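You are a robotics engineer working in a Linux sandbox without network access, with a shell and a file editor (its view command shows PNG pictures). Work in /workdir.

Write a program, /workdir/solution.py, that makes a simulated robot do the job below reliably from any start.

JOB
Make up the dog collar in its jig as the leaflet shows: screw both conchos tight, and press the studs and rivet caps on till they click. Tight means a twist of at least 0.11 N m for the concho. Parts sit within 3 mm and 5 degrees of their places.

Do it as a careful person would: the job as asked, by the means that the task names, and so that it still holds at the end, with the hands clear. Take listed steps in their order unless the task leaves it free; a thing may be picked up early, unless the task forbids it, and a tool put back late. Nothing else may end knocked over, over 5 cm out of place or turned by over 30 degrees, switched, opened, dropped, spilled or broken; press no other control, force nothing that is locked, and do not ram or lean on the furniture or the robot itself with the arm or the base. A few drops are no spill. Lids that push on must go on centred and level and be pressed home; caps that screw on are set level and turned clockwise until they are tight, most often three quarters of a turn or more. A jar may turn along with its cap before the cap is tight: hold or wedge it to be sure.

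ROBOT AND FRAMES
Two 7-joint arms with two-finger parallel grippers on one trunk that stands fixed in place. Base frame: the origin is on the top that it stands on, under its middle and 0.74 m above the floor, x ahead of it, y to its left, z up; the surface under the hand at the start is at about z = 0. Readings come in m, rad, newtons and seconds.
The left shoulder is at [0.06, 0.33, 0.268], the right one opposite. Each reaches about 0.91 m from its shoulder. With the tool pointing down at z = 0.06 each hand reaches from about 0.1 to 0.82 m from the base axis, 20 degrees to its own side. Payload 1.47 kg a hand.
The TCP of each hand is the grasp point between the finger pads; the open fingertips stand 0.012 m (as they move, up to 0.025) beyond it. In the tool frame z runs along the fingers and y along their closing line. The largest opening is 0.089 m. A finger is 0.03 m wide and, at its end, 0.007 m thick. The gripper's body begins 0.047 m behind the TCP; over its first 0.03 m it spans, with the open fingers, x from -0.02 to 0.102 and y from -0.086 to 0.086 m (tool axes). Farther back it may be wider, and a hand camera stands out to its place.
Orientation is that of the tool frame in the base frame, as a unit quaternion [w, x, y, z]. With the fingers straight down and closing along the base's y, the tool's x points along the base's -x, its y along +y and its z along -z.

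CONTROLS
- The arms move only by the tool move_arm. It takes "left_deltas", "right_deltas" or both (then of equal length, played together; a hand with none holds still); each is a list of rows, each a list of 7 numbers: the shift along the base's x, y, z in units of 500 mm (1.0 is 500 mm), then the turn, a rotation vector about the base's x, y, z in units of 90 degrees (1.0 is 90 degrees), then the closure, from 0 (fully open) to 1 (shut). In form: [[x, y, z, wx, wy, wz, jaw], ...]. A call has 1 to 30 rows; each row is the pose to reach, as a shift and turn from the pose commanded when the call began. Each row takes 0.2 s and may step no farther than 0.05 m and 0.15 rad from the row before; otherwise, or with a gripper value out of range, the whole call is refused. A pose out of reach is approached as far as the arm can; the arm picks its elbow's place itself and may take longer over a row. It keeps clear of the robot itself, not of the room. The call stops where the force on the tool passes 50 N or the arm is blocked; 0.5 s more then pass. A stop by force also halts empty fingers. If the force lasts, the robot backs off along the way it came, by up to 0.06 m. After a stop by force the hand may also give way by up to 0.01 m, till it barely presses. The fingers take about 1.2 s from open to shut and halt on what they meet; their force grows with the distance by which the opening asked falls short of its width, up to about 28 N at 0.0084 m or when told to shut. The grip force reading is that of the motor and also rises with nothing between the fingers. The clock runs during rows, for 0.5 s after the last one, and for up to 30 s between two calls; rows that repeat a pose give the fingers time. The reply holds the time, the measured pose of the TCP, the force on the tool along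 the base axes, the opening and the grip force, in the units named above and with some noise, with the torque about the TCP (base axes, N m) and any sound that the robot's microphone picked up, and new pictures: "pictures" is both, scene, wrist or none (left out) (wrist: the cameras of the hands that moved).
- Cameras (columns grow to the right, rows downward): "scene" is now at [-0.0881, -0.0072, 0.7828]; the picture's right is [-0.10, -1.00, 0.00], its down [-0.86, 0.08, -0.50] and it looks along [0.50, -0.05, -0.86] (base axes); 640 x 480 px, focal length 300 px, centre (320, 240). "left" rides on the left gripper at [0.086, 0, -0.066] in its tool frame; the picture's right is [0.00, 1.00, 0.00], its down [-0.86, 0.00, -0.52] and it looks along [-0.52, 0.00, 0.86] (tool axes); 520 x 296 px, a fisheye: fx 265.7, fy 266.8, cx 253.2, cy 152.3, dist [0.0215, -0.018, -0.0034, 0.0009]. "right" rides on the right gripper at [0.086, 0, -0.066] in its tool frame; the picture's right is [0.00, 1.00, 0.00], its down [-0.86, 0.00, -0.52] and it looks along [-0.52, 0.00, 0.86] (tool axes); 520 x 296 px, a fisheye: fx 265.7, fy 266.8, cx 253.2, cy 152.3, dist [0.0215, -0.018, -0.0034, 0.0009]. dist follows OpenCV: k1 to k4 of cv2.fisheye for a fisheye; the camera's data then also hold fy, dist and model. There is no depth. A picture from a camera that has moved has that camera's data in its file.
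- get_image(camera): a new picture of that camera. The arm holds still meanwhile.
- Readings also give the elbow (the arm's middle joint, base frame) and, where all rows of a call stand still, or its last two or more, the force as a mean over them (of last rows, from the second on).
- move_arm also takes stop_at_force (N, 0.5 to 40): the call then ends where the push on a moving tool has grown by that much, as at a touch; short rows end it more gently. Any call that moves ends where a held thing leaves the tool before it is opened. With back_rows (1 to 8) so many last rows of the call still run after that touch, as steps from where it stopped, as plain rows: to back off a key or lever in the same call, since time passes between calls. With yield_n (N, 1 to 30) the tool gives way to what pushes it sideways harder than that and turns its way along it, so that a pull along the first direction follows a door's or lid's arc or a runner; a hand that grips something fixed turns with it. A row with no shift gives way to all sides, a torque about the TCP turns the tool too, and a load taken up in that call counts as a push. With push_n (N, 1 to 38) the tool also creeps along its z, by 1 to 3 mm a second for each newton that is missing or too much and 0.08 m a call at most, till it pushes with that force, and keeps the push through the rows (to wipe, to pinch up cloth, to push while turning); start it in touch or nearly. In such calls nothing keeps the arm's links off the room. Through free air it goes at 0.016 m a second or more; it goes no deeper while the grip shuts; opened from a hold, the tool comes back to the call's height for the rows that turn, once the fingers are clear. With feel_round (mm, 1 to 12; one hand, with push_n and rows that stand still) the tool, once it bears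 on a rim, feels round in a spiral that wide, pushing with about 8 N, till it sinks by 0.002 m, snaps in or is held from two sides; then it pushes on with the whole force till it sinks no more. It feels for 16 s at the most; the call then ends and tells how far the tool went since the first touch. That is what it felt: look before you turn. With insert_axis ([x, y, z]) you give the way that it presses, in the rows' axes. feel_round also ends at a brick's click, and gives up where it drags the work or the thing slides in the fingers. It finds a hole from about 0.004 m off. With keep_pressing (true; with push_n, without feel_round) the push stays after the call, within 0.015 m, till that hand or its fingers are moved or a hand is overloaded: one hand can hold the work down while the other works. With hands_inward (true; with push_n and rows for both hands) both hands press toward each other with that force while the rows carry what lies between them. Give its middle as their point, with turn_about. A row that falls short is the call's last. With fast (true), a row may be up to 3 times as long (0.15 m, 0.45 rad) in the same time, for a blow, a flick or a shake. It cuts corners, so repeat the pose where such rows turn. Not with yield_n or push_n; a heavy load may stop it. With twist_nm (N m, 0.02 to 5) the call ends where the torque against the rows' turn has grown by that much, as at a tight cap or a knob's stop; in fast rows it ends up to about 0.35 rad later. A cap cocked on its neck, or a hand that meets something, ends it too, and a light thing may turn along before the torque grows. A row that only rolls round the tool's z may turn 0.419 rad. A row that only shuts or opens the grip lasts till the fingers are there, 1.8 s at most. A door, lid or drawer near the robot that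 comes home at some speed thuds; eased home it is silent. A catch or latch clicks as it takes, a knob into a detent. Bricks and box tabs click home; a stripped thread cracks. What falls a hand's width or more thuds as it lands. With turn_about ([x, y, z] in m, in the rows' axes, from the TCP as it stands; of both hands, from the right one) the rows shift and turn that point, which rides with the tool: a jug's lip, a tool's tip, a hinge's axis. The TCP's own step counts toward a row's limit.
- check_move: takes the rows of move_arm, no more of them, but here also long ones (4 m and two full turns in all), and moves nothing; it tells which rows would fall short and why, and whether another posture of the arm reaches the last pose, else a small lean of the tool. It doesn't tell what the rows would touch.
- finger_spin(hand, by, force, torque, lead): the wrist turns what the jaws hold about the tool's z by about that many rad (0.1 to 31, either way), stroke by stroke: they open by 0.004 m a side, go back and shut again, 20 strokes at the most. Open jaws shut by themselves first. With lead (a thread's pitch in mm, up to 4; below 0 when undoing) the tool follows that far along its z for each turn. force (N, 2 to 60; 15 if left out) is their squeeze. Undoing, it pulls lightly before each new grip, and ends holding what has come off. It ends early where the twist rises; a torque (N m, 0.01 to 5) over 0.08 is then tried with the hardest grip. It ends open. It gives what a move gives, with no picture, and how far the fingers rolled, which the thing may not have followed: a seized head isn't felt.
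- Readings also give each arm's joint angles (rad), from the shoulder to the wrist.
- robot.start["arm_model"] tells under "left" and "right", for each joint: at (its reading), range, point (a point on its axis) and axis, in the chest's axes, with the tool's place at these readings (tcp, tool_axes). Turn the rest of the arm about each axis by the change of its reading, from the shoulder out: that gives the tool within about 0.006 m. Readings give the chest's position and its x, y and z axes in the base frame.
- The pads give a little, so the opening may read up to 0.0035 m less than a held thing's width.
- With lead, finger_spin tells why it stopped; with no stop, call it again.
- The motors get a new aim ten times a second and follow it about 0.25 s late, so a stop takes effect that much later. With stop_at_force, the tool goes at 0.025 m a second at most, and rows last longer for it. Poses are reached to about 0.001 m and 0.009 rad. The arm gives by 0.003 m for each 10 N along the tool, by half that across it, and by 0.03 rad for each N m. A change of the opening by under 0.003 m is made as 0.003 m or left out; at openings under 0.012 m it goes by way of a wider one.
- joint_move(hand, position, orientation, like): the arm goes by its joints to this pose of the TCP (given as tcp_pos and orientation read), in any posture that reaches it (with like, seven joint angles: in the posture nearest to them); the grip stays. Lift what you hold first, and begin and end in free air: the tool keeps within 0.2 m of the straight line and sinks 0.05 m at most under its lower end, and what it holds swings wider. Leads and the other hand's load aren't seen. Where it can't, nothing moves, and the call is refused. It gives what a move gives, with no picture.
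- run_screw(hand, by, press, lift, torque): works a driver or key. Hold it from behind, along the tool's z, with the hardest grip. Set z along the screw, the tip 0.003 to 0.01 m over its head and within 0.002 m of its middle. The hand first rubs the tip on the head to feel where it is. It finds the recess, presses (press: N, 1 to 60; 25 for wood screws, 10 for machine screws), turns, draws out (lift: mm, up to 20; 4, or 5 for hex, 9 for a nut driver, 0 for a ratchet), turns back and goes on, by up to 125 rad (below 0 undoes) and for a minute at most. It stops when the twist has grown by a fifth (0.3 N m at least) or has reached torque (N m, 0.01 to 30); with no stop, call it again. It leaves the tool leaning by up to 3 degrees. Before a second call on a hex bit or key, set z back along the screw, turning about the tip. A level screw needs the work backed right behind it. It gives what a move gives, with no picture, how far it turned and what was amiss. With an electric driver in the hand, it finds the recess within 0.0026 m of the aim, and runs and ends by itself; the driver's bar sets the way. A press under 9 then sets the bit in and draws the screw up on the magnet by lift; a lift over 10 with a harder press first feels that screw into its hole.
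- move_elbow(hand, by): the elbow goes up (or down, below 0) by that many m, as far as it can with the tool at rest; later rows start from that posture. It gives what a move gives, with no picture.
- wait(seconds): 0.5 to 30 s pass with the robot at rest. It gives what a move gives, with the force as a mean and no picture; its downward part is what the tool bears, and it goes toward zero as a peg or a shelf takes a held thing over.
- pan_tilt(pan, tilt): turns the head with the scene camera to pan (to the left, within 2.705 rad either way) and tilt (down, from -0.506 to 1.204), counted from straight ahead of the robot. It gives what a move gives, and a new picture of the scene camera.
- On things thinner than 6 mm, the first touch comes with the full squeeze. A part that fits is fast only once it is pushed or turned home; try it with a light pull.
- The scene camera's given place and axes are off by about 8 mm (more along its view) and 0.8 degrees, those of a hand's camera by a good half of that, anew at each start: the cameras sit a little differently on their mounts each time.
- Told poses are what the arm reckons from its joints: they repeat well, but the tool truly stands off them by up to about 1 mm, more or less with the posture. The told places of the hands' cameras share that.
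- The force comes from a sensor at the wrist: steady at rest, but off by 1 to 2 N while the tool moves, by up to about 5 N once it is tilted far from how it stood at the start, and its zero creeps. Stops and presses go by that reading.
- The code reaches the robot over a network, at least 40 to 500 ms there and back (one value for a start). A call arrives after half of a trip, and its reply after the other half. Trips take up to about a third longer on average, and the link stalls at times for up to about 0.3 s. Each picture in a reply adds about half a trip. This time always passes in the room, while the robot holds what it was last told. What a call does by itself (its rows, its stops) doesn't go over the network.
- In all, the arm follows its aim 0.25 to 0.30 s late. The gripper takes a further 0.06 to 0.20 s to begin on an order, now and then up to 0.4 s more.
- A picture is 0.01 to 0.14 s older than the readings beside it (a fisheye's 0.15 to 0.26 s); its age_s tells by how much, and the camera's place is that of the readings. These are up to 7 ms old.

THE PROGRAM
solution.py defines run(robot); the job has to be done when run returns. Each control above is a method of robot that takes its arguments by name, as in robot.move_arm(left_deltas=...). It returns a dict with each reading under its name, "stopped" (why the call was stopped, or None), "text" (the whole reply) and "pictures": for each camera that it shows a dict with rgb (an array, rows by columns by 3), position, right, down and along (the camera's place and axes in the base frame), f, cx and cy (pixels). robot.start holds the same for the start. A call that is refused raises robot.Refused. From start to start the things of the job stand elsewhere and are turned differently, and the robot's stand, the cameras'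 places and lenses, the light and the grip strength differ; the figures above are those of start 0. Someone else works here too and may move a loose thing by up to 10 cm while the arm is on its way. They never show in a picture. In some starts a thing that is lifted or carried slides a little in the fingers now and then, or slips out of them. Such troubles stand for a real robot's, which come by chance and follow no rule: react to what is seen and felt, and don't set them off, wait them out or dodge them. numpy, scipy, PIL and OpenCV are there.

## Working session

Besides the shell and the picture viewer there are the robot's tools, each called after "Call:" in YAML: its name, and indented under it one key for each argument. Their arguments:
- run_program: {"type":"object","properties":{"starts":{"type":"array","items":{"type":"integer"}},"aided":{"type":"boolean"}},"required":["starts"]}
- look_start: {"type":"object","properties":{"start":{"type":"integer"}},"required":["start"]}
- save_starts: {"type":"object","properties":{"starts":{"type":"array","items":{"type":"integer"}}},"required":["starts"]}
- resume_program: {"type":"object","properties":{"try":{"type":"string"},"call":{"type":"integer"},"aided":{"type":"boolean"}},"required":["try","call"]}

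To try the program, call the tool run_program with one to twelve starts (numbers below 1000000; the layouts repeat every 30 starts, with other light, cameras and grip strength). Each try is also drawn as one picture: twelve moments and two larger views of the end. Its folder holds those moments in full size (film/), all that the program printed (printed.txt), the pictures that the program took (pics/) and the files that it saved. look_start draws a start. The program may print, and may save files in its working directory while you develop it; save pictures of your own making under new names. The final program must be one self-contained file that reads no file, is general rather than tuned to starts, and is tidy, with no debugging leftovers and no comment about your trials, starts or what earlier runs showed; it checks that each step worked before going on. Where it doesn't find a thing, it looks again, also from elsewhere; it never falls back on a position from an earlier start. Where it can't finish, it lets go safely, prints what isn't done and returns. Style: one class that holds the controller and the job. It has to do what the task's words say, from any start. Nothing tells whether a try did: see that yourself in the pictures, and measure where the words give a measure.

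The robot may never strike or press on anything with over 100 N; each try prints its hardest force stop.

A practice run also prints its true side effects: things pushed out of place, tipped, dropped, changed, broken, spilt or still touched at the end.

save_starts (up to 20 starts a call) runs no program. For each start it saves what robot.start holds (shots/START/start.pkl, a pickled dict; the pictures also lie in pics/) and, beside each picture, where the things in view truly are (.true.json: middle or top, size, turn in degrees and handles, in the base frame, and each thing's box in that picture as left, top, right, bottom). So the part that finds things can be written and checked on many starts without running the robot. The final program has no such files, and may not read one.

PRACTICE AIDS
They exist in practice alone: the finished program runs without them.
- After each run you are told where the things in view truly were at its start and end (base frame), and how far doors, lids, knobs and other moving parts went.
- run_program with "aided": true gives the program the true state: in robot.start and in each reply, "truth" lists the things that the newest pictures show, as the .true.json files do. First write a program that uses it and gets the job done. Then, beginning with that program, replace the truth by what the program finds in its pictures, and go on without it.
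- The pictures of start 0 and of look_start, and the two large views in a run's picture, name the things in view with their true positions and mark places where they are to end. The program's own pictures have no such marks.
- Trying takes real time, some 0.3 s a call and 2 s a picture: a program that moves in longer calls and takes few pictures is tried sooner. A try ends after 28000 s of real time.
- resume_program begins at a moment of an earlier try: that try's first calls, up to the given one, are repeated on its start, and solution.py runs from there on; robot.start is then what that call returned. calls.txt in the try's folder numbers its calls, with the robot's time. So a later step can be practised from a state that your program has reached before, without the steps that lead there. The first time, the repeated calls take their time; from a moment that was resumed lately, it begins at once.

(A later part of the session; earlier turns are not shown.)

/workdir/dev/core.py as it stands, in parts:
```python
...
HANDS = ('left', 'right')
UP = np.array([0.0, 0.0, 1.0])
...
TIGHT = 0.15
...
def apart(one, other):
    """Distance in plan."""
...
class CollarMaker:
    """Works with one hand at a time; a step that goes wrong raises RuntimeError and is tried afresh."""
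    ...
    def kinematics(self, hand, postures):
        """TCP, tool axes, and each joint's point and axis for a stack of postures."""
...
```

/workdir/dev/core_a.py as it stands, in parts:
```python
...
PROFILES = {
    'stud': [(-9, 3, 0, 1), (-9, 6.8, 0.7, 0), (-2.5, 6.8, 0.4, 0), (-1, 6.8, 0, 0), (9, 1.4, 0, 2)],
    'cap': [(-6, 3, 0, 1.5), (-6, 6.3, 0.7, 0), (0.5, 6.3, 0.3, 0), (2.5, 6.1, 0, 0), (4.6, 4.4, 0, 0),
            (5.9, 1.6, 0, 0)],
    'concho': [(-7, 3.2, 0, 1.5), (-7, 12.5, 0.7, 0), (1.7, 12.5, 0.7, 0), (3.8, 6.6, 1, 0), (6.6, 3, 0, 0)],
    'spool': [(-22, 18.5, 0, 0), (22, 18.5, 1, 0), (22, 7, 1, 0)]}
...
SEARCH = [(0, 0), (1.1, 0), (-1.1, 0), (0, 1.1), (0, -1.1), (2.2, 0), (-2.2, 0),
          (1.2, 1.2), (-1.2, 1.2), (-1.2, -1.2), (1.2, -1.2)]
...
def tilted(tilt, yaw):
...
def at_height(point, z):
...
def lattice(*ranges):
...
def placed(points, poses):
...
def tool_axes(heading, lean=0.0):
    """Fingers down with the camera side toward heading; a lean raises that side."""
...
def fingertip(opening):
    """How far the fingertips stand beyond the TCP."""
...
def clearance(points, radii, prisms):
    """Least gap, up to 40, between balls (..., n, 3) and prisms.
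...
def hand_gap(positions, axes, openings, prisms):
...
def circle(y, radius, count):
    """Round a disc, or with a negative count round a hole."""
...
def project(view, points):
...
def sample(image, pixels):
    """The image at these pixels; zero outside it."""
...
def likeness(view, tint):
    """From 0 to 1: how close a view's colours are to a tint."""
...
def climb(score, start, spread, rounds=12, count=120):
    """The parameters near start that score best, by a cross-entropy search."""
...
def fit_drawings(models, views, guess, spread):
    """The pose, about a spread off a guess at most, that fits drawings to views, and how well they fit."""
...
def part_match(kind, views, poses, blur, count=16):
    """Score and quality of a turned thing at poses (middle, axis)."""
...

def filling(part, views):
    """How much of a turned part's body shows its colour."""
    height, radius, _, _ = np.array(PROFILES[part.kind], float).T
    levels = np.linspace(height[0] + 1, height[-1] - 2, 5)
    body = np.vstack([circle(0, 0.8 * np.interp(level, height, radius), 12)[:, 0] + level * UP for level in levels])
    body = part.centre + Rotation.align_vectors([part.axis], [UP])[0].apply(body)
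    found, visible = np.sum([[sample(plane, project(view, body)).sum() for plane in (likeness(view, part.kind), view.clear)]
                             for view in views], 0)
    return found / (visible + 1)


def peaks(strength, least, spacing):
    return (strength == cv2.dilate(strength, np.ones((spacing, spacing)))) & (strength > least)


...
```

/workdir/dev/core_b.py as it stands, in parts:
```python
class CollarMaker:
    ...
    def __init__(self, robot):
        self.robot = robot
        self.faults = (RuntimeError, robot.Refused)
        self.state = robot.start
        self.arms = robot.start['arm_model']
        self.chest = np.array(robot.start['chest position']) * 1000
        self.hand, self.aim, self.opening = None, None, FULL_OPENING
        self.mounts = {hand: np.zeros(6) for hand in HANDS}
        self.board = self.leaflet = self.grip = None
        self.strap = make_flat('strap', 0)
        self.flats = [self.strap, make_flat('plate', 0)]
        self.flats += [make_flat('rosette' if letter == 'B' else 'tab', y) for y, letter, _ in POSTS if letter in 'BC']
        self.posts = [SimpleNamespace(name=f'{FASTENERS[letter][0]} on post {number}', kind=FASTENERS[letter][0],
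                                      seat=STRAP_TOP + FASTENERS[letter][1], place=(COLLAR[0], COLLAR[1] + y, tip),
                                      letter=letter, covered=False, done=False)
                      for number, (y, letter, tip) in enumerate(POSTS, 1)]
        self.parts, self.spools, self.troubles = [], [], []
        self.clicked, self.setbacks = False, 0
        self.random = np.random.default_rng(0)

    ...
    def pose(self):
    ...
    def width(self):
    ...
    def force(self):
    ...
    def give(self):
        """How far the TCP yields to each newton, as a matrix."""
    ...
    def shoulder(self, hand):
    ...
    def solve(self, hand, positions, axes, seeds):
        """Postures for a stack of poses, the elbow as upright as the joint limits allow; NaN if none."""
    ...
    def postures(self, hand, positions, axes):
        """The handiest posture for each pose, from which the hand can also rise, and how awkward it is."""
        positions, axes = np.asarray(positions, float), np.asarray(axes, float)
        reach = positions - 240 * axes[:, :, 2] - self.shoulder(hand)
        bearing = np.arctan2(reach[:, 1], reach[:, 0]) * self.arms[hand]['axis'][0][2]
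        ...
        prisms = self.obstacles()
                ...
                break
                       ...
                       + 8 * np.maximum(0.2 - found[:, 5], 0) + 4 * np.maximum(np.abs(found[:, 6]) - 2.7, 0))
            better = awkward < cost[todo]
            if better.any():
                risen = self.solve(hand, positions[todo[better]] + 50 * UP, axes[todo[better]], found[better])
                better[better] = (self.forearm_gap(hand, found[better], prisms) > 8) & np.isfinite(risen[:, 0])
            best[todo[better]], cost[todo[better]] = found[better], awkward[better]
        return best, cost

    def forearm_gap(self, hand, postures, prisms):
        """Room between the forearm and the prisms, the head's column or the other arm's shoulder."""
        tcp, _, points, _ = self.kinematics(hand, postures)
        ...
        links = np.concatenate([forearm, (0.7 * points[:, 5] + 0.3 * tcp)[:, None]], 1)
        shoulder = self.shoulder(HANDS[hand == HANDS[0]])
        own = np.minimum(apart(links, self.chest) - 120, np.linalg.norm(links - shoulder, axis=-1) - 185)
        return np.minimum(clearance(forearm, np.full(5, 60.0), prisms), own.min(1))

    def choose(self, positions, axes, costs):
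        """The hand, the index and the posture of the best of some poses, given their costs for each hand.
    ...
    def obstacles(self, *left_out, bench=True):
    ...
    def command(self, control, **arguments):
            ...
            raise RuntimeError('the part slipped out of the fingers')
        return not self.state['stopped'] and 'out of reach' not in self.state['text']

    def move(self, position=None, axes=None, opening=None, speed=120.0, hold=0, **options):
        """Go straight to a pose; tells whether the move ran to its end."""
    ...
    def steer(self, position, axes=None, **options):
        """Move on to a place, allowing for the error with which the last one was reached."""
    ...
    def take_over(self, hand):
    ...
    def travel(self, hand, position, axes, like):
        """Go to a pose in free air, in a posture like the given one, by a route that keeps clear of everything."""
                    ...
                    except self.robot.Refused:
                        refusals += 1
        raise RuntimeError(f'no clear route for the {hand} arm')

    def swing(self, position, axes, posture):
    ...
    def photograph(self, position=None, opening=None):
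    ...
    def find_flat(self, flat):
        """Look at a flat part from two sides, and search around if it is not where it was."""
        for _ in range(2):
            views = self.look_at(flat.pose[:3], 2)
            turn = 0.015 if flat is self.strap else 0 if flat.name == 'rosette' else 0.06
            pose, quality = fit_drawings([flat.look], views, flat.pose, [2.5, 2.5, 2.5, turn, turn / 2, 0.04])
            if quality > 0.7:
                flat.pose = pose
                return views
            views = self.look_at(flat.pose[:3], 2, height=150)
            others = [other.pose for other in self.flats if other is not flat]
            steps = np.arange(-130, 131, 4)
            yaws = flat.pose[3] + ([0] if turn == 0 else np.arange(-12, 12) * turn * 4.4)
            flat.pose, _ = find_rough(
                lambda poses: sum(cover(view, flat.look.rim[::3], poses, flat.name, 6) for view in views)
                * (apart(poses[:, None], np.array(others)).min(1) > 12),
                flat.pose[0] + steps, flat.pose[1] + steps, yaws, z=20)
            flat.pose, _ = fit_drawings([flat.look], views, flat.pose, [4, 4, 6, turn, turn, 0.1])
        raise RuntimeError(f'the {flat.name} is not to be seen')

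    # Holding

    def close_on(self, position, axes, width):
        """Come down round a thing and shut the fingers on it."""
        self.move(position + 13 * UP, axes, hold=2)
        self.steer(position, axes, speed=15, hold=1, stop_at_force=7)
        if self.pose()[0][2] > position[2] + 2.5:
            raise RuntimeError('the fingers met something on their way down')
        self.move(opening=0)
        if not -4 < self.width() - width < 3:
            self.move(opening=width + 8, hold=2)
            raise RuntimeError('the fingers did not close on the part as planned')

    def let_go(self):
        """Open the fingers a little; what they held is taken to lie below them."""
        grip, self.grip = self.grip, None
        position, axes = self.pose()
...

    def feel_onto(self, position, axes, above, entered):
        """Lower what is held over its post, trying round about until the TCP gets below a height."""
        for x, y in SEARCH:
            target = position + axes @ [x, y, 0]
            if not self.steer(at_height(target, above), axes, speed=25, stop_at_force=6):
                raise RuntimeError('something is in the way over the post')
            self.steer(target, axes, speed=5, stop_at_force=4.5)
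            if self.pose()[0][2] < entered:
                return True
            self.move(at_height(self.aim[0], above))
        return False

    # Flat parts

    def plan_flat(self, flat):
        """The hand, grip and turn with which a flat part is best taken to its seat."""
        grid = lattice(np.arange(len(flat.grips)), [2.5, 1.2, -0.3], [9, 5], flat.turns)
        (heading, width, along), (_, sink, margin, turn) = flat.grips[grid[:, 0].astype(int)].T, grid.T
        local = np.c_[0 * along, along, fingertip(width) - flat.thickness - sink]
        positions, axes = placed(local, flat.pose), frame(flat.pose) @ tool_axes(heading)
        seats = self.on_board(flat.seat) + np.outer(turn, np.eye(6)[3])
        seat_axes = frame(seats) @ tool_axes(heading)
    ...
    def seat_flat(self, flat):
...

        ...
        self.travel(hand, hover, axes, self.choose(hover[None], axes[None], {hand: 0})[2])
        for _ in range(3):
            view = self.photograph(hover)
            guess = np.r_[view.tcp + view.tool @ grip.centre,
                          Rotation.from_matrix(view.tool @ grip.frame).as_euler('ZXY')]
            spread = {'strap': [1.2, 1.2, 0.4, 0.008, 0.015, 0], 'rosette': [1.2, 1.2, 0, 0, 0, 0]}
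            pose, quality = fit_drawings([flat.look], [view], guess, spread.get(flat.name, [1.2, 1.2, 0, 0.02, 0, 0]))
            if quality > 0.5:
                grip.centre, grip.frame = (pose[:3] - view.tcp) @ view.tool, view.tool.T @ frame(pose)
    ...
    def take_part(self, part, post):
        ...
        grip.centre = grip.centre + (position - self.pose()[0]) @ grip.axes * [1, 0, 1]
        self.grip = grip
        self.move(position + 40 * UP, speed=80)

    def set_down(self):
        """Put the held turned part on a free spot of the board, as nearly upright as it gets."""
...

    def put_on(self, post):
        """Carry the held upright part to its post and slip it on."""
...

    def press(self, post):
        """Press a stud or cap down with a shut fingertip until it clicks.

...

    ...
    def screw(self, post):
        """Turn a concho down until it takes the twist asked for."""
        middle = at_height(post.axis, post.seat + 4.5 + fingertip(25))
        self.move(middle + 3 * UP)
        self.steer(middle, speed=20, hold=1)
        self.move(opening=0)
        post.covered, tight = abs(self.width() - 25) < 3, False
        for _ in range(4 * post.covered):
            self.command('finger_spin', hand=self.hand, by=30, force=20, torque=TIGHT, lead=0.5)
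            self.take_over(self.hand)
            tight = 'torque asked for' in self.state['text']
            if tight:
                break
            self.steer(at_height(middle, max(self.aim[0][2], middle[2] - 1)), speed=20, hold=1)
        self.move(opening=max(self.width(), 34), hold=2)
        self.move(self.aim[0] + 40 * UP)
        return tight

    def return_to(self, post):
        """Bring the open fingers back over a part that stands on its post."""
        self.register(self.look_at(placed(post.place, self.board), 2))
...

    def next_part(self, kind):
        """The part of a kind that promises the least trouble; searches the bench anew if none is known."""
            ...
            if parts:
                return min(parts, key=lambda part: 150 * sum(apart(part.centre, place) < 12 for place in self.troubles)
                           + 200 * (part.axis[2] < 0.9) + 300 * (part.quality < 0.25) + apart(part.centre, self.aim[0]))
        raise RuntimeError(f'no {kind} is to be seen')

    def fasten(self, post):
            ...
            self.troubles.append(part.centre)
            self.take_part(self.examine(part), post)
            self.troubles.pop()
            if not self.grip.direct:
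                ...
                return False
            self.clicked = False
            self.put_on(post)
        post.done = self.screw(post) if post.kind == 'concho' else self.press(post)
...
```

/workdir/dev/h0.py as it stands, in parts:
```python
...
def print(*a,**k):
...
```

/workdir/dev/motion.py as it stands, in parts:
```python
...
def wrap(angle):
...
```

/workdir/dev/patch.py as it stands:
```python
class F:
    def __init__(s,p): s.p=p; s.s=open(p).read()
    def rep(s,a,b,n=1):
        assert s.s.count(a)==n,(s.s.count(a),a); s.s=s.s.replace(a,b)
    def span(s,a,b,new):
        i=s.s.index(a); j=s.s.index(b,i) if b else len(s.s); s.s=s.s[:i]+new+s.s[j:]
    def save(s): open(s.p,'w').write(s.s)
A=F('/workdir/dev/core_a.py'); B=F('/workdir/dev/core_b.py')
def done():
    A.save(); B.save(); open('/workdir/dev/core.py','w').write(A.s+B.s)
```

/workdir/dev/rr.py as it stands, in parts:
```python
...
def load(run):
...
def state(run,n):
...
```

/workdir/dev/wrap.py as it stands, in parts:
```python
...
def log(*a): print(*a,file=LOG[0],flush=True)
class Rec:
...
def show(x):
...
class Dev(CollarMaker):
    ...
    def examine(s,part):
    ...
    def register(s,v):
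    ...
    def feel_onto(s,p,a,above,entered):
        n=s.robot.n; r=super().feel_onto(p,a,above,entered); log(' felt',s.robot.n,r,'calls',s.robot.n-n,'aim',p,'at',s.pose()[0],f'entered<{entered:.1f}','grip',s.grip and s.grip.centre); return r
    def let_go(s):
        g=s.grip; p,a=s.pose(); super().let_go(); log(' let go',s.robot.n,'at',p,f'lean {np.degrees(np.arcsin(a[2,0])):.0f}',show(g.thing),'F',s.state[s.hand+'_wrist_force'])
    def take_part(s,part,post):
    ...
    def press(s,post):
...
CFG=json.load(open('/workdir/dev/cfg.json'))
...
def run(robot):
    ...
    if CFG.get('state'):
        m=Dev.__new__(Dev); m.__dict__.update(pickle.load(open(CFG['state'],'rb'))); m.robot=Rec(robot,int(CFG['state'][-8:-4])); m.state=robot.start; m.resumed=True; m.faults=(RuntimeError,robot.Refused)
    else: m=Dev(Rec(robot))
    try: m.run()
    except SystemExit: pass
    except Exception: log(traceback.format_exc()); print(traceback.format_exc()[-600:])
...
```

```bash
cd /workdir; cat > dev/refs2.py <<'E'
from rr import *
import core
from core import *
acc,ref,arms,chest=pickle.load(open('refs.pkl','rb'))
m=core.CollarMaker.__new__(core.CollarMaker); m.arms=arms; m.chest=chest
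def links(h,q):
    tcp,T,p,_=m.kinematics(h,q[None]); p=p[0]
    return dict(up=np.linspace(p[0],p[3],9),fore=np.linspace(p[3],p[5],9),hand=np.linspace(p[5],0.3*p[5]+0.7*tcp[0],5),base=np.linspace(p[0]*[1,1,0],p[0],6))
def feat(h,q,o):
    a=links(h,q); b=links(HANDS[h=='left'],o); mine=np.vstack([a['fore'],a['hand']])
    D=lambda x,y:np.linalg.norm(x[:,None]-y,axis=2).min()
    return [D(mine,b['base']),D(mine,b['up']),D(mine,b['fore']),apart(mine,chest).min(),apart(a['up'],chest).min(),D(a['hand'],a['base']),q[0],q[5],abs(q[6])]
FA=np.array([feat(h,q,o) for _,_,h,q0,q,o in acc])
print('base up fore column upcolumn ownbase q0 q5 |q6|')
for p in (0,0.3,1,3): print('acc pct',p,np.percentile(FA[:,:6],p,axis=0), np.percentile(FA[:,6:],100-p,axis=0))
seen=set()
for run,n,h,q0,q,o in ref:
    k=(run,tuple(q.round(1)))
    if k in seen: continue
    seen.add(k); f=np.array(feat(h,q,o)); path=np.array([feat(h,q0+(q-q0)*s,o) for s in np.linspace(0,1,12)]).min(0)
    print(run,n,h,f[:6].round(),np.round(f[6:],2).tolist(),'path',path[:6].round(),'dq6 %.1f'%(q[6]-q0[6]))
i=np.argsort(FA[:,0])[:8]; print(FA[i]); i=np.argsort(FA[:,3])[:8]; print(FA[i])
E
dev/py refs2.py
```

```text
base up fore column upcolumn ownbase q0 q5 |q6|
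acc pct 0 [166.  172.6 240.7 121.7 136.3 183.7] [1.4 2.  3. ]
acc pct 0.3 [187.4 192.9 249.5 129.4 157.1 185.5] [1.3 1.9 2.8]
acc pct 1 [193.7 196.6 253.9 140.5 162.4 192.4] [1.3 1.8 2.7]
acc pct 3 [205.5 210.7 273.5 151.2 170.1 205.4] [1.3 1.5 2.7]
014_start18 365 right [137. 145. 291. 117. 125. 537.] [1.4, 1.71, 2.48] path [137. 145. 249. 117. 125. 537.] dq6 0.6
014_start18 979 left [263. 266. 358. 186. 186. 482.] [1.17, 1.85, 2.66] path [263. 266. 358. 186. 186. 443.] dq6 2.9
014_start18 981 left [236. 239. 343. 172. 173. 481.] [1.21, 1.88, 2.67] path [236. 239. 343. 172. 173. 444.] dq6 2.9
014_start18 983 left [222. 226. 326. 157. 164. 468.] [1.27, 1.7, 2.64] path [222. 226. 326. 157. 164. 444.] dq6 2.9
014_start18 988 left [218. 222. 313. 137. 157. 460.] [1.33, 1.55, 2.62] path [218. 222. 313. 137. 157. 440.] dq6 2.9
014_start18 991 left [219. 223. 329. 159. 164. 487.] [1.26, 1.72, 2.6] path [219. 223. 329. 159. 164. 444.] dq6 2.9
014_start18 992 left [245. 248. 349. 177. 177. 488.] [1.2, 1.88, 2.66] path [245. 248. 349. 177. 177. 444.] dq6 2.9
014_start18 997 left [245. 248. 346. 175. 177. 468.] [1.2, 1.84, 2.69] path [245. 248. 346. 175. 177. 444.] dq6 2.9
014_start18 1004 left [214. 218. 321. 151. 160. 462.] [1.29, 1.7, 2.65] path [214. 218. 321. 151. 160. 444.] dq6 2.9
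014_start18 1006 left [245. 249. 353. 178. 178. 507.] [1.19, 1.93, 2.62] path [245. 249. 353. 178. 178. 444.] dq6 2.9
014_start18 1008 left [238. 241. 323. 148. 167. 453.] [1.3, 1.51, 2.63] path [238. 241. 323. 148. 167. 435.] dq6 2.9
014_start18 1795 left [146. 152. 300. 126. 131. 517.] [1.37, 1.88, 2.57] path [146. 152. 300. 126. 131. 488.] dq6 0.8
014_start9 426 right [204. 219. 267. 117. 217. 437.] [1.39, 0.79, 0.35] path [204. 219. 267. 117. 217. 398.] dq6 -0.4
014_start9 776 left [162. 169. 244. 139. 157. 566.] [1.33, 1.0, 2.37] path [162. 169. 244. 139. 157. 566.] dq6 2.1
014_start9 790 left [193. 178. 224. 135. 156. 550.] [1.34, 1.51, 1.15] path [190. 178. 224. 135. 155. 550.] dq6 1.3
014_start9 993 left [195. 195. 314. 152. 154. 498.] [1.28, 1.92, 2.68] path [195. 195. 314. 152. 154. 390.] dq6 3.2
016_start77 336 right [173. 182. 293. 138. 155. 538.] [1.33, 0.45, 1.12] path [173. 182. 274. 138. 155. 538.] dq6 -0.7
016_start77 348 right [178. 184. 290. 144. 157. 551.] [1.31, 0.55, 2.66] path [178. 184. 266. 144. 157. 551.] dq6 -1.8
016_start77 576 right [176. 187. 298. 141. 157. 535.] [1.32, 0.42, 1.06] path [176. 187. 274. 141. 157. 535.] dq6 -0.7
016_start77 612 right [177. 183. 290. 143. 157. 551.] [1.31, 0.55, 2.65] path [177. 183. 284. 143. 157. 551.] dq6 -2.3
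016_start77 626 right [178. 192. 296. 144. 160. 532.] [1.31, 0.38, 0.97] path [178. 192. 296. 144. 160. 233.] dq6 2.8
[[166.  172.6 302.2 129.7 136.3 534.4   1.4   1.7   2.5]
 [175.5 180.2 249.6 148.3 160.  577.4   1.3   1.    0.8]
 [185.6 196.4 273.6 149.1 172.7 536.3   1.3   0.9   0.8]
 [186.  196.8 274.1 147.8 171.2 536.    1.3   0.9   2.3]
 [187.3 195.7 269.9 151.6 172.6 547.2   1.3   1.    1.3]
 [187.5 192.8 260.  154.3 166.9 569.5   1.3   1.    0.2]
 [190.5 191.6 319.5 146.3 149.2 523.1   1.3   1.8   2.5]
 [191.5 197.5 267.5 159.3 170.7 569.5   1.2   1.    2.4]]
[[214.4 231.1 278.1 121.7 221.4 426.5   1.4   0.8   1.2]
 [203.5 218.9 269.4 125.8 217.2 443.9   1.3   0.8   0.2]
 [204.1 219.4 270.2 126.8 217.3 444.4   1.3   0.8   0.2]
 [270.6 275.7 301.1 126.8 265.4 365.7   1.3   0.7   0.7]
 [255.8 267.9 302.4 129.  250.5 383.5   1.3   0.7   1.2]
 [166.  172.6 302.2 129.7 136.3 534.4   1.4   1.7   2.5]
 [235.6 248.8 289.  131.5 240.6 409.7   1.3   0.8   0.2]
 [210.8 225.2 277.  131.5 212.4 447.2   1.4   0.8   1.8]]
```

```bash
cd /workdir; python3 - <<'E'
p='/workdir/dev/wrap.py'; s=open(p).read()
s=s.replace("    try: m.run()\n","    try: exec(open(CFG['exp']).read(),dict(globals(),m=m)) if CFG.get('exp') else m.run()\n")
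open(p,'w').write(s)
E
cat > dev/exp1.py <<'E'
m.take_over('right'); post=m.posts[2]
p,a=m.pose(); post.axis=p+a@[8.8,0,19.3]; log(p,post.axis)
m.move(opening=34,hold=3); m.move(p+30*UP); v=m.photograph(opening=89); log([t for t in m.state['truth'] if t['name'] in('concho','collar strap')])
middle=at_height(post.axis,post.seat+4.5+fingertip(25))
for k in range(5):
    m.move(middle+3*UP,opening=34,hold=4); m.steer(middle,speed=20,hold=1); m.move(opening=0); log('w',m.width(),m.pose()[0],m.force())
    m.command('finger_spin',hand='right',by=30,force=20,torque=TIGHT,lead=0.5); m.take_over('right'); t=m.state['text']
    m.photograph(); log([(t['centre'],t['tilt']) for t in m.state['truth'] if t['name'] in('concho','collar strap')])
    if 'asked for' in t: break
E
echo '{"state":"/workdir/runs/016_start72/state_0176.pkl","exp":"/workdir/dev/exp1.py"}' > dev/cfg.json; sed -n 190,196p runs/016_start72/calls.txt; sed -n 80,86p runs/016_start72/log.txt | cut -c1-200
```

```text
190 398.8 s joint_move
191 400.0 s move_arm
192 402.2 s move_arm
193 404.4 s move_arm
194 405.4 s move_arm
195 406.4 s move_arm
196 408.6 s move_arm
 examined 182 <concho [ 467.  -159.1    7.3] tilt 1 az -43 q 0.84 d 0.28> TRUE concho [ 467. -159.    7.] tilt 0 yaw 118.0 err [ 0.  -0.1  0.3]
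 closed 188 right aim [ 475.7 -160.9   26.5] at [ 475.5 -161.2   26.6] x [-0.97, 0.23, 0.0] width 24.8 for 25.0
 holds [ 8.8  0.  19.3] [0.0, 0.0, -1.0] direct True margin 9.0
    fit bright 1 q 1.22 moved [ 0.3 -0.2  0.3] [0.1 0.  0. ]
 register 191 [ 330.4 -105.6    0. ] [0.1 0.  0. ] change [ 0.3 -0.2  0. ] [0.1 0.  0. ]
!! SETBACK 213 fasten put_on feel_onto feel_onto something is in the way over the post
 let go 218 at [319.4  43.2  56.9] lean 1 <concho [319.6  53.8  20. ] tilt 2 az -118 q 0.84 d 0.28> F [0.1, 0.3, 0.7]
```

Call:
resume_program:
  try: "016_start72"
  call: 193
  aided: true

```text
start 72: the program ran to its end; ended at 522 s after 13 calls; force stops 0; side effects: none; picture: runs/017_start72/film.png
truly, at the start (base frame, m): tan face strap middle [0.413, -0.105, 0.024], turned -90.0 degrees; brass collar plate middle [0.338, -0.03, 0.022], turned -90.0 degrees; red rosette middle [0.338, -0.205, 0.023], turned -90.0 degrees; red rosette middle [0.338, -0.265, 0.023], turned -90.0 degrees; lead ring tab middle [0.411, 0.157, 0.036], turned -90.0 degrees; rivet cap middle [0.507, 0.126, 0.006], turned 58.0 degrees; rivet cap middle [0.454, 0.024, 0.006], turned -91.0 degrees; concho middle [0.467, -0.159, 0.007], turned 118.0 degrees; concho middle [0.299, -0.451, 0.007], turned -112.0 degrees; cone stud middle [0.319, 0.222, 0.019], turned -15.0 degrees; cone stud middle [0.43, 0.116, 0.019], turned 7.0 degrees; cone stud middle [0.467, -0.049, 0.007], turned 156.0 degrees; cone stud middle [0.359, -0.419, 0.019], turned 85.0 degrees; cone stud middle [0.401, -0.404, 0.019], turned -113.0 degrees; cone stud middle [0.375, -0.328, 0.019], turned 61.0 degrees; collar leaflet middle [0.621, -0.159, 0.133], turned -96.0 degrees
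truly, at the end (base frame, m): tan face strap middle [0.261, -0.094, 0.018], turned -90.0 degrees; brass collar plate middle [0.261, -0.094, 0.021], turned -91.0 degrees; red rosette middle [0.26, 0.003, 0.021], turned -89.0 degrees; red rosette middle [0.338, -0.265, 0.023], turned -90.0 degrees; lead ring tab middle [0.411, 0.157, 0.036], turned -90.0 degrees; rivet cap middle [0.26, -0.069, 0.028], turned 34.0 degrees; rivet cap middle [0.26, -0.117, 0.028], turned -144.0 degrees; concho middle [0.26, 0.003, 0.029], turned 33.0 degrees; concho middle [0.299, -0.451, 0.007], turned -112.0 degrees; cone stud middle [0.319, 0.223, 0.019], turned 75.0 degrees; cone stud middle [0.43, 0.117, 0.019], turned 97.0 degrees; cone stud middle [0.467, -0.049, 0.007], turned 156.0 degrees; cone stud middle [0.356, -0.418, 0.019], turned 175.0 degrees; cone stud middle [0.399, -0.403, 0.019], turned 157.0 degrees; cone stud middle [0.374, -0.327, 0.019], turned 151.0 degrees; collar strap middle [0.26, -0.102, 0.02], turned -90.0 degrees
```

```bash
cd /workdir; dev/lg 017_start72 1 '' 330
```

```text
[260.2 -7.1 53.7] [260.2 1.7 34.4]
[{'name': 'concho', 'centre': [0.26, 0.003, 0.032], 'size': [0.025, 0.025, 0.014], 'yaw': 40.0, 'tilt': 0, 'foot_top_z': [0.025, 0.039]}, {'name': 'concho', 'centre': [0.299, -0.451, 0.007], 'size': [0.025, 0.025, 0.014], 'yaw': -112.0, 'tilt': 0, 'foot_top_z': [0.0, 0.014]}, {'name': 'collar strap', 'centre': [0.26, -0.102, 0.0
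w 24.8 [260.1 1.4 52.2] [-0.1 0. 0.2]
 . 183 finger_spin [259.9 2.1 49.2] [-0.1, 0.1, 0.1] fingers rolled: 18.85 | strokes: 7
[([0.26, 0.003, 0.03], 0), ([0.299, -0.451, 0.007], 0), ([0.26, -0.102, 0.02], 0)]
w 24.8 [260.2 2.2 53.4] [-0.7 0.1 0.4]
 . 188 finger_spin [260.5 2.5 52.7] [-0.1, 0.1, 0.1] fingers rolled: 5.411 | strokes: 4 | stopped: the twist at the wrist rose to the torque asked for
[([0.26, 0.003, 0.029], 0), ([0.299, -0.451, 0.007], 0), ([0.26, -0.102, 0.02], 0)]
END 189 521.7 0.650369709
```

```bash
cd /workdir; cat > dev/p2.py <<'E'
from patch import *
B.rep("""        self.parts, self.spools, self.troubles = [], [], []
""","""        self.parts, self.spools, self.troubles, self.barred = [], [], [], []
""")
B.rep("""            better = awkward < cost[todo]
            if better.any():
                risen = self.solve(hand, positions[todo[better]] + 50 * UP, axes[todo[better]], found[better])
                better[better] = (self.forearm_gap(hand, found[better], prisms) > 8) & np.isfinite(risen[:, 0])
            best[todo[better]], cost[todo[better]] = found[better], awkward[better]
""","""            awkward += sum(5 * (np.abs(found - posture)[:, :6].max(1) < 0.3) for posture in self.barred)
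            better = awkward < cost[todo]
            if better.any():
                risen = self.solve(hand, positions[todo[better]] + 50 * UP, axes[todo[better]], found[better])
                gap = self.forearm_gap(hand, found[better], prisms)
                awkward[better] += np.where((gap > 8) & np.isfinite(risen[:, 0]), 0.05 * np.maximum(35 - gap, 0), np.inf)
                better = awkward < cost[todo]
            best[todo[better]], cost[todo[better]] = found[better], awkward[better]
""")
B.rep("""        shoulder = self.shoulder(HANDS[hand == HANDS[0]])
        own = np.minimum(apart(links, self.chest) - 120, np.linalg.norm(links - shoulder, axis=-1) - 185)
""","""        outward = links - self.shoulder(HANDS[hand == HANDS[0]])
        from_base = np.hypot(apart(outward, 0 * UP), np.maximum(outward[..., 2], 0))
        own = np.minimum(apart(links, self.chest) - 120, from_base - 190)
""")
B.rep("the head's column or the other arm's shoulder.","the head's column or the other arm's base.")
B.rep("""                        refusals += 1
        raise""","""                        refusals += 1
        self.barred.append(posture)
        raise""")
B.span("    def feel_onto(self","    # Flat parts",'''    def feel_onto(self, position, axes, above, entered):
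        """Lower what is held over its post, trying round about until the TCP gets below a height.

        A part that has clicked, or that pulls when it is lifted, is on its post as well.
        """
        idle = self.force()[2]
        for x, y in SEARCH:
            target = position + axes @ [x, y, 0]
            if not self.steer(at_height(target, above), axes, speed=25, stop_at_force=6):
                raise RuntimeError('something is in the way over the post')
            self.steer(target, axes, speed=5, stop_at_force=4.5)
            landed = self.aim[0]
            if self.pose()[0][2] < entered or self.clicked:
                return True
            self.move(at_height(landed, max(above, landed[2] + 2)), hold=2)
            if self.force()[2] < idle - 1.3:
                self.move(landed, speed=10, stop_at_force=6)
                return True
        return False

''')
B.span("        for _ in range(2):\n            view = self.photograph(hover)\n            self.register([view])\n\n","    def press(self",'''        for _ in range(2):
            view = self.photograph(hover)
            self.register([view])
            tip = placed(post.place, self.board)
            grip.centre = at_height(grip.centre, self.gauge(tip + half * UP - axes @ grip.centre) - tip[2] - half)

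            def poses(changes):
                return np.c_[view.tcp + (grip.centre + changes * [1, 0, 0]) @ view.tool.T,
                             -tilted(changes[:, 1], 0) @ view.tool.T]

            change = climb(lambda changes: part_match(kind, [view], poses(changes), 0.5)[0]
                           - 2 * changes[:, 0] ** 2 - 100 * changes[:, 1] ** 2, np.zeros(3), [1, 0.05, 0], 6, 50)
            grip.centre = grip.centre + change * [1, 0, 0]
            touch = tip + half * UP - axes @ grip.centre
            depth = tip[2] - post.seat - 0.5
            if self.feel_onto(touch - depth * UP, axes, touch[2] + 2, touch[2] - 1.5):
                post.axis = self.pose()[0] + axes @ grip.centre
                post.covered = True
                self.parts = [part for part in self.parts if part is not grip.thing]
                self.let_go()
                return
        raise RuntimeError(f'the {kind} does not go onto its post')

    def gauge(self, expected):
        """The TCP's height at which the held part, which may have slid, meets the post's tip beside its bore."""
        aside = expected + 4.7 * self.aim[1][:, 1]
        self.move(aside + 9 * UP)
        if self.steer(aside - 2 * UP, speed=8, stop_at_force=3):
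            raise RuntimeError('the post is not to be felt')
        height = (self.pose()[0] - self.give() @ self.force() * 0)[2]
        self.move(at_height(self.aim[0], height + 2.5), hold=1)
        return height

''')
B.span("        middle = at_height(post.axis, post.seat + 4.5","    def return_to",'''        middle = at_height(post.axis, post.seat + 4.5 + fingertip(25))
        tight = False
        for _ in range(5):
            self.move(middle + 3 * UP, opening=34, hold=3)
            self.steer(middle, speed=20, hold=1, stop_at_force=7)
            self.move(opening=0)
            post.covered = abs(self.width() - 25) < 3
            if post.covered:
                self.command('finger_spin', hand=self.hand, by=14, force=20, torque=TIGHT, lead=0.5)
                self.take_over(self.hand)
                tight = 'torque asked for' in self.state['text']
            if tight or not post.covered:
                break
        self.move(opening=max(self.width(), 34), hold=4)
        self.move(self.aim[0] + 40 * UP)
        return tight

''')
B.rep("""    def set_down(self):""",'''    def nudge(self, part):
        """Draw a part that defies the fingers into the open, with a shut fingertip on its top."""
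        prisms = self.obstacles(part)
        surface = skin(part, 0, 1)
        top = surface[surface[:, 2] > surface[:, 2].max() - 0.3].mean(0)
        heading, bearing, x, y = lattice(*[np.arange(16) * np.pi / 8] * 2, [-10, 0, 10], [-3, 0, 3]).T
        axes, ways = tool_axes(heading), tilted(np.pi / 2, bearing)
        starts = top + (axes @ np.c_[x, y, 0 * x - fingertip(0)][..., None])[..., 0]
        gap = np.min([hand_gap(starts + length * ways - 0.7 * UP, axes, 0, prisms) for length in (0, 12, 24)], 0)
        higher = prisms[prisms[:, 6] > surface[:, 2].min() + 2]
        room = sum(np.minimum(clearance((at_height(top, 0) + length * ways)[:, None], 0, higher), 25)
                   for length in (5, 15, 25))
        cost = (0.3 * (75 - room) + 4 * np.abs(ways @ part.axis) + 0.2 * np.sum((starts - top) * ways, 1)
                + np.maximum(4 - gap, 0) + 0.02 * apart(top + 30 * ways, self.board))
        hand, best, posture = self.choose(starts, axes, dict.fromkeys(HANDS, np.where(gap > 1.2, cost, np.inf)))
        self.travel(hand, starts[best] + 35 * UP, axes[best], posture)
        self.move(starts[best] + 25 * UP, opening=0, hold=7)
        self.move(starts[best] + 7 * UP, hold=1)
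        self.steer(starts[best] - 3 * UP, speed=8, stop_at_force=3)
        self.move(self.aim[0] - self.give() @ (2.5 * UP), hold=1)
        self.move(self.aim[0] + 24 * ways[best], speed=10, hold=2, stop_at_force=8)
        self.move(self.aim[0] + 40 * UP, speed=50)
        part.centre = part.centre + 10 * ways[best]

    def set_down(self):''')
B.rep("""key=lambda part: 150 * sum(apart(part.centre, place) < 12 for place in self.troubles)
                           + 200 * (part.axis[2] < 0.9) + 300 * (part.quality < 0.25) + apart(part.centre, self.aim[0]))
""","""key=lambda part: 250 * self.failures(part) + 200 * (part.axis[2] < 0.9)
                           + 300 * (part.quality < 0.25) + apart(part.centre, self.aim[0]))
""")
B.rep("""    def next_part(self, kind):""",'''    def failures(self, part):
        """How often the taking of a part has failed where this one lies."""
        return sum(apart(part.centre, place) < 10 for place in self.troubles)

    def next_part(self, kind):''')
B.rep("""            self.take_part(self.examine(part), post)
""","""            part = self.examine(part)
            if self.failures(part) % 3 == 0 < self.failures(part):
                self.nudge(part)
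                return False
            self.take_part(part, post)
""")
B.rep("""            self.clicked = False
            self.put_on(post)""","""            self.put_on(post)""")
B.rep("""        self.grip = grip
        self.move(position + 40 * UP, speed=80)""","""        self.grip = grip
        self.move(position + 40 * UP, speed=80)""")
B.rep('''        """Come down round a thing and shut the fingers on it."""
''','''        """Come down round a thing and shut the fingers on it."""
        self.clicked = False
''')
B.rep("goes=14","goes=20")
B.rep("""            pose, quality = fit_drawings([flat.look], [view], guess, spread.get(flat.name, [1.2, 1.2, 0, 0.02, 0, 0]))
""","""            spread = spread.get(flat.name, [1.2, 1.2, 0, 0.02, 0, 0]) + attempt * np.eye(6)[2]
            pose, quality = fit_drawings([flat.look], [view], guess, spread)
""")
B.rep("""        for _ in range(3):
            view = self.photograph(hover)
            guess""","""        for attempt in range(3):
            view = self.photograph(hover)
            guess""")
B.rep("(self.pose()[0] - self.give() @ self.force() * 0)[2]","self.pose()[0][2]")
A.span("def filling(part, views):","def peaks(",'''def skin(part, trim, share):
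    """Points on a turned part, between ends trimmed by so much, at a share of its radius."""
    height, radius, _, _ = np.array(PROFILES[part.kind], float).T
    levels = np.linspace(height[0] + trim + 0.01, height[-1] - 2 * trim - 0.01, 7)
    rings = [circle(0, share * np.interp(level, height, radius), 16)[:, 0] + level * UP for level in levels]
    return part.centre + Rotation.align_vectors([part.axis], [UP])[0].apply(np.vstack(rings))


def filling(part, views):
    """How much of a turned part's body shows its colour."""
    body = skin(part, 1, 0.8)
    found, visible = np.sum([[sample(plane, project(view, body)).sum()
                              for plane in (likeness(view, part.kind), view.clear)] for view in views], 0)
    return found / (visible + 2)


''')
done()
p='/workdir/dev/wrap.py'; s=open(p).read()
s=s.replace("    def let_go(s):","""    def gauge(s,e):
        h=super().gauge(e); log(' gauged',s.robot.n,f'{h-e[2]:.1f}'); return h
    def nudge(s,p):
        log(' NUDGE',s.robot.n,show(p)); super().nudge(p); log(' nudged',s.robot.n,s.pose()[0],show(p))
    def let_go(s):""")
s=s.replace("m.robot=Rec(robot,int(CFG['state'][-8:-4]));","m.__dict__.setdefault('barred',[]); m.robot=Rec(robot,int(CFG['state'][-8:-4]));")
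open(p,'w').write(s)
E
dev/py p2.py; echo '{"state":"/workdir/runs/016_start83/state_0581.pkl"}' > dev/cfg.json; ls runs/016_start83/state_058*; dev/py - <<'E'
from rr import *
m=state('016_start83',581); print(m.troubles,[ (p.kind,p.centre) for p in m.parts])
E
```

```text
runs/016_start83/state_0581.pkl
runs/016_start83/state_0588.pkl
[array([265.6, 287.5,  10.5]), array([268.9, 280.5,   6.5]), array([268.9, 280.7,   6.5]), array([268.8, 280.5,   6.5]), array([ 384.8, -386.2,   19.7]), array([363.8, -15.9,  20. ])] [('stud', array([269.2, 280. ,   6.6]))]
```

Call:
resume_program:
  try: "016_start83"
  call: 581
  aided: true

```text
start 83: the program ran to its end; ended at 1464 s after 99 calls; force stops 0; side effects: none; picture: runs/018_start83/film.png
truly, at the start (base frame, m): tan face strap middle [0.363, -0.055, 0.024], turned -90.0 degrees; brass collar plate middle [0.288, 0.02, 0.022], turned -90.0 degrees; red rosette middle [0.288, -0.155, 0.023], turned -90.0 degrees; red rosette middle [0.288, -0.215, 0.023], turned -90.0 degrees; lead ring tab middle [0.361, 0.207, 0.036], turned -90.0 degrees; rivet cap middle [0.314, 0.095, 0.018], turned 117.0 degrees; rivet cap middle [0.442, -0.221, 0.006], turned -146.0 degrees; concho middle [0.425, -0.014, 0.007], turned -97.0 degrees; concho middle [0.309, -0.346, 0.019], turned -152.0 degrees; cone stud middle [0.268, 0.281, 0.007], turned 38.0 degrees; cone stud middle [0.315, 0.189, 0.019], turned 51.0 degrees; cone stud middle [0.325, -0.002, 0.019], turned 55.0 degrees; cone stud middle [0.393, -0.35, 0.019], turned -133.0 degrees; cone stud middle [0.386, -0.385, 0.019], turned -135.0 degrees; cone stud middle [0.307, -0.392, 0.006], turned -72.0 degrees; collar leaflet middle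 [0.565, -0.013, 0.133], turned -89.0 degrees
truly, at the end (base frame, m): tan face strap middle [0.211, -0.043, 0.018], turned -90.0 degrees; brass collar plate middle [0.211, -0.043, 0.021], turned -89.0 degrees; red rosette middle [0.211, 0.053, 0.021], turned -90.0 degrees; red rosette middle [0.21, -0.139, 0.021], turned -90.0 degrees; lead ring tab middle [0.211, 0.132, 0.034], turned -90.0 degrees; rivet cap middle [0.21, -0.067, 0.028], turned -157.0 degrees; concho middle [0.21, 0.053, 0.029], turned 172.0 degrees; concho middle [0.21, -0.139, 0.029], turned -32.0 degrees; cone stud middle [0.21, -0.209, 0.029], turned -113.0 degrees; cone stud middle [0.21, 0.123, 0.033], turned -77.0 degrees; cone stud middle [0.21, -0.177, 0.029], turned 126.0 degrees; cone stud middle [0.21, -0.101, 0.029], turned 125.0 degrees; clamp bolt middle [0.205, -0.624, 0.03], turned -36.0 degrees; red sewing spool middle [0.25, -0.48, 0.022], turned -90.0 degrees; blue sewing spool middle [0.18, -0.48, 0.022], turned -90.0 degrees; spool washer middle [0.27, -0.558, 0.019], turned -90.0 degrees
Setback: no hand can get there.
The collar is made up.
```

```bash
cd /workdir; dev/lg 018_start83 1 '' 170; dev/py rr.py 018_start83 595-603 | cut -c1-150
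```

```text
== 581 t=1267 cpu=1 fasten stud on post 10
 examined 588 <stud [268.2 281.3 6.7] tilt 94 az -30 q 0.40 d 0.43> TRUE stud [268. 282. 7.] tilt 101 yaw 38.0 err [0.2 -0.7 -0.3]
!! SETBACK 588 fasten take_part take_part plan_part choose no hand can get there
== 589 t=1287 cpu=5 fasten stud on post 10
 examined 599 <stud [268.8 280.6 6.5] tilt 100 az -34 q 0.40 d 0.36> TRUE stud [268. 282. 7.] tilt 101 yaw 38.0 err [0.8 -1.4 -0.5]
 NUDGE 599 <stud [268.8 280.6 6.5] tilt 100 az -34 q 0.40 d 0.36>
 nudged 606 [272.4 295.7 76.2] <stud [272.6 289.8 6.5] tilt 100 az -34 q 0.40 d 0.36>
== 606 t=1327 cpu=12 fasten stud on post 10
 examined 612 <stud [272.7 290.5 6.8] tilt 90 az -29 q 0.44 d 0.21> TRUE stud [272. 292. 7.] tilt 90 yaw 59.0 err [0.7 -1.5 -0.2]
 closed 618 right aim [264.1 295.3 30. ] at [264.3 295.2 30.7] x [0.82, -0.46, -0.34] width 13.6 for 13.6
 holds [17.5 0. 19.1] [0.94, -0.0, -0.34] direct False margin 5.0
 let go 623 at [319.3 110.5 43.3] lean -20 <stud [328.8 113. 20. ] tilt 90 az 15 q 0.44 d 0.21> F [0.4, -0.1, -0.3]
== 624 t=1361 cpu=16 fasten stud on post 10
 examined 630 <stud [324.3 113.5 17.7] tilt 115 az 18 q 0.33 d 0.74> TRUE stud [328. 115. 19.] tilt 90 yaw 104.0 err [-3.7 -1.5 -1.3]
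 closed 636 right aim [332.4 115.8 40.6] at [332.4 115.7 40.4] x [0.94, 0.3, -0.17] width 13.9 for 13.6
 holds [-3.5 0. 23.6] [0.97, 0.0, 0.26] direct False margin 9.0
 let go 642 at [370.7 3.7 36.2] lean 68 <stud [376. -16.2 20. ] tilt 37 az -75 q 0.33 d 0.74> F [0.6, -0.5, -0.3]
== 643 t=1397 cpu=20 fasten stud on post 10
 examined 650 <stud [374.4 -13.1 21.2] tilt 2 az 27 q 0.41 d 0.12> TRUE stud [374. -12. 21.] tilt 0 yaw -27.0 err [0.4 -1.1 0.2]
 closed 657 left aim [374.5 -12.2 38.6] at [374.6 -12.1 39.1] x [0.98, 0.21, 0.0] width 13.9 for 13.6
 holds [-0.1 0. 17.9] [0.0, 0.0, -1.0] direct True margin 9.0
 gauged 663 0.2
 felt 665 True calls 2 aim [210. -209.3 47.6] at [210.1 -209.5 47.7] entered<50.9 grip [-0.5 0. 18.1]
 let go 666 at [210.1 -209.5 47.7] lean 0 <stud [210. -209.1 33.3] tilt 0 az 124 q 0.41 d 0.12> F [0.3, -0.4, 0.3]
 pressed 678 True covered True [0.9 -1.7 3.9] [0. 0. 8.7] [0.5 -0.7 13.7] [0.6 -0.1 16.3] [1.5 0.3 20.7] [1.8 0.6 25.5] [0. -1.3 28.2]
END 680 1463.6 23.999350399
595 1297.2 r move_ 2r[0. 0. 0.] {'pictures': 'wrist'} p[241.9 226.3 80.5] F[-0.1 -0.5 -0.3] w88.7 g0.1 
596 1304.0 r joint  p[262.4 232.9 79.7] F[-0.5 -0.3 -0.2] w88.7 g0.0 
597 1305.0 r move_ 2r[0. 0. 0.] {'pictures': 'wrist'} p[262.3 232.9 79.7] F[-0.4 -0.4 -0.3] w88.7 g0.1 
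598 1309.2 r joint  p[313.1 316.4 80.2] F[-0.1 -0.4 -0.3] w88.7 g0.0 
599 1310.2 r move_ 2r[0. 0. 0.] {'pictures': 'wrist'} p[313. 316.1 79.8] F[-0.1 -0.6 -0.3] w88.7 g0.1 
600 1314.8 r joint  p[263.3 274.9 74.7] F[0.2 0. 0. ] w88.7 g0.0 
601 1317.2 r move_ 8r[0.  0. -10.] p[263.4 274.7 64.6] F[-0.5 -0.5 -0.2] w0.0 g22.6 
602 1318.3 r move_ 2r[0.  0. -18.] p[263.5 274.6 46.8] F[-0.1 -0.6 0. ] w0.0 g22.8 
603 1320.7 r move_ 7r[-0.1 -0.1 -10. ] {'stop_at_force': 3} p[263.1 274.8 38.2] F[-0.2 -0.5 0.5] w0.0 g22.6 stopped in row 7 (right hand): the force o
```

```bash
cd /workdir; echo '{"bad":14,"time":3000}' > dev/cfg.json; cat > dev/sum.py <<'E'
"""dev: summary of runs: sum.py PREFIX"""
import glob,sys,re,os,pickle,numpy as np
from rr import load
for d in sorted(glob.glob(f'/workdir/runs/{sys.argv[1]}*')):
    L=open(d+'/log.txt').read().split('\n'); print('#',os.path.basename(d),[l for l in L if l.startswith('END')])
    print('  gauges',*[l.split()[2] for l in L if l.startswith(' gauged')],'| felt calls',*[l.split()[4] for l in L if l.startswith(' felt')],'| goes',sum(l.startswith('==') for l in L),'spins',sum('finger_spin' in l for l in L))
    for l in L:
        if l.startswith(('!!',' NUDGE','   REFUSED','Traceback')) or 'thud' in l or 'crack' in l or 'blocked' in l or 'out of reach' in l: print('  ',re.sub(' +',' ',l)[:170])
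        if l.startswith(' examined') and 'err' in l:
            e=np.array(re.search(r'err \[(.*)\]',l).group(1).split(),float); t=re.findall(r'tilt (\d+)',l)
            if np.linalg.norm(e)>2.6 or abs(int(t[0])-int(t[1]))>15: print('   MISFIT',re.sub(' +',' ',l)[9:170])
E
dev/py sum.py 016_start89
```

```text
# 016_start89 ['END 730 1580.1 192.405879863']
  gauges | felt calls 2 2 2 2 5 2 5 2 2 2 2 2 2 2 2 | goes 31 spins 4
   !! SETBACK 433 fasten take_part take_part plan_part choose no hand can get there
```

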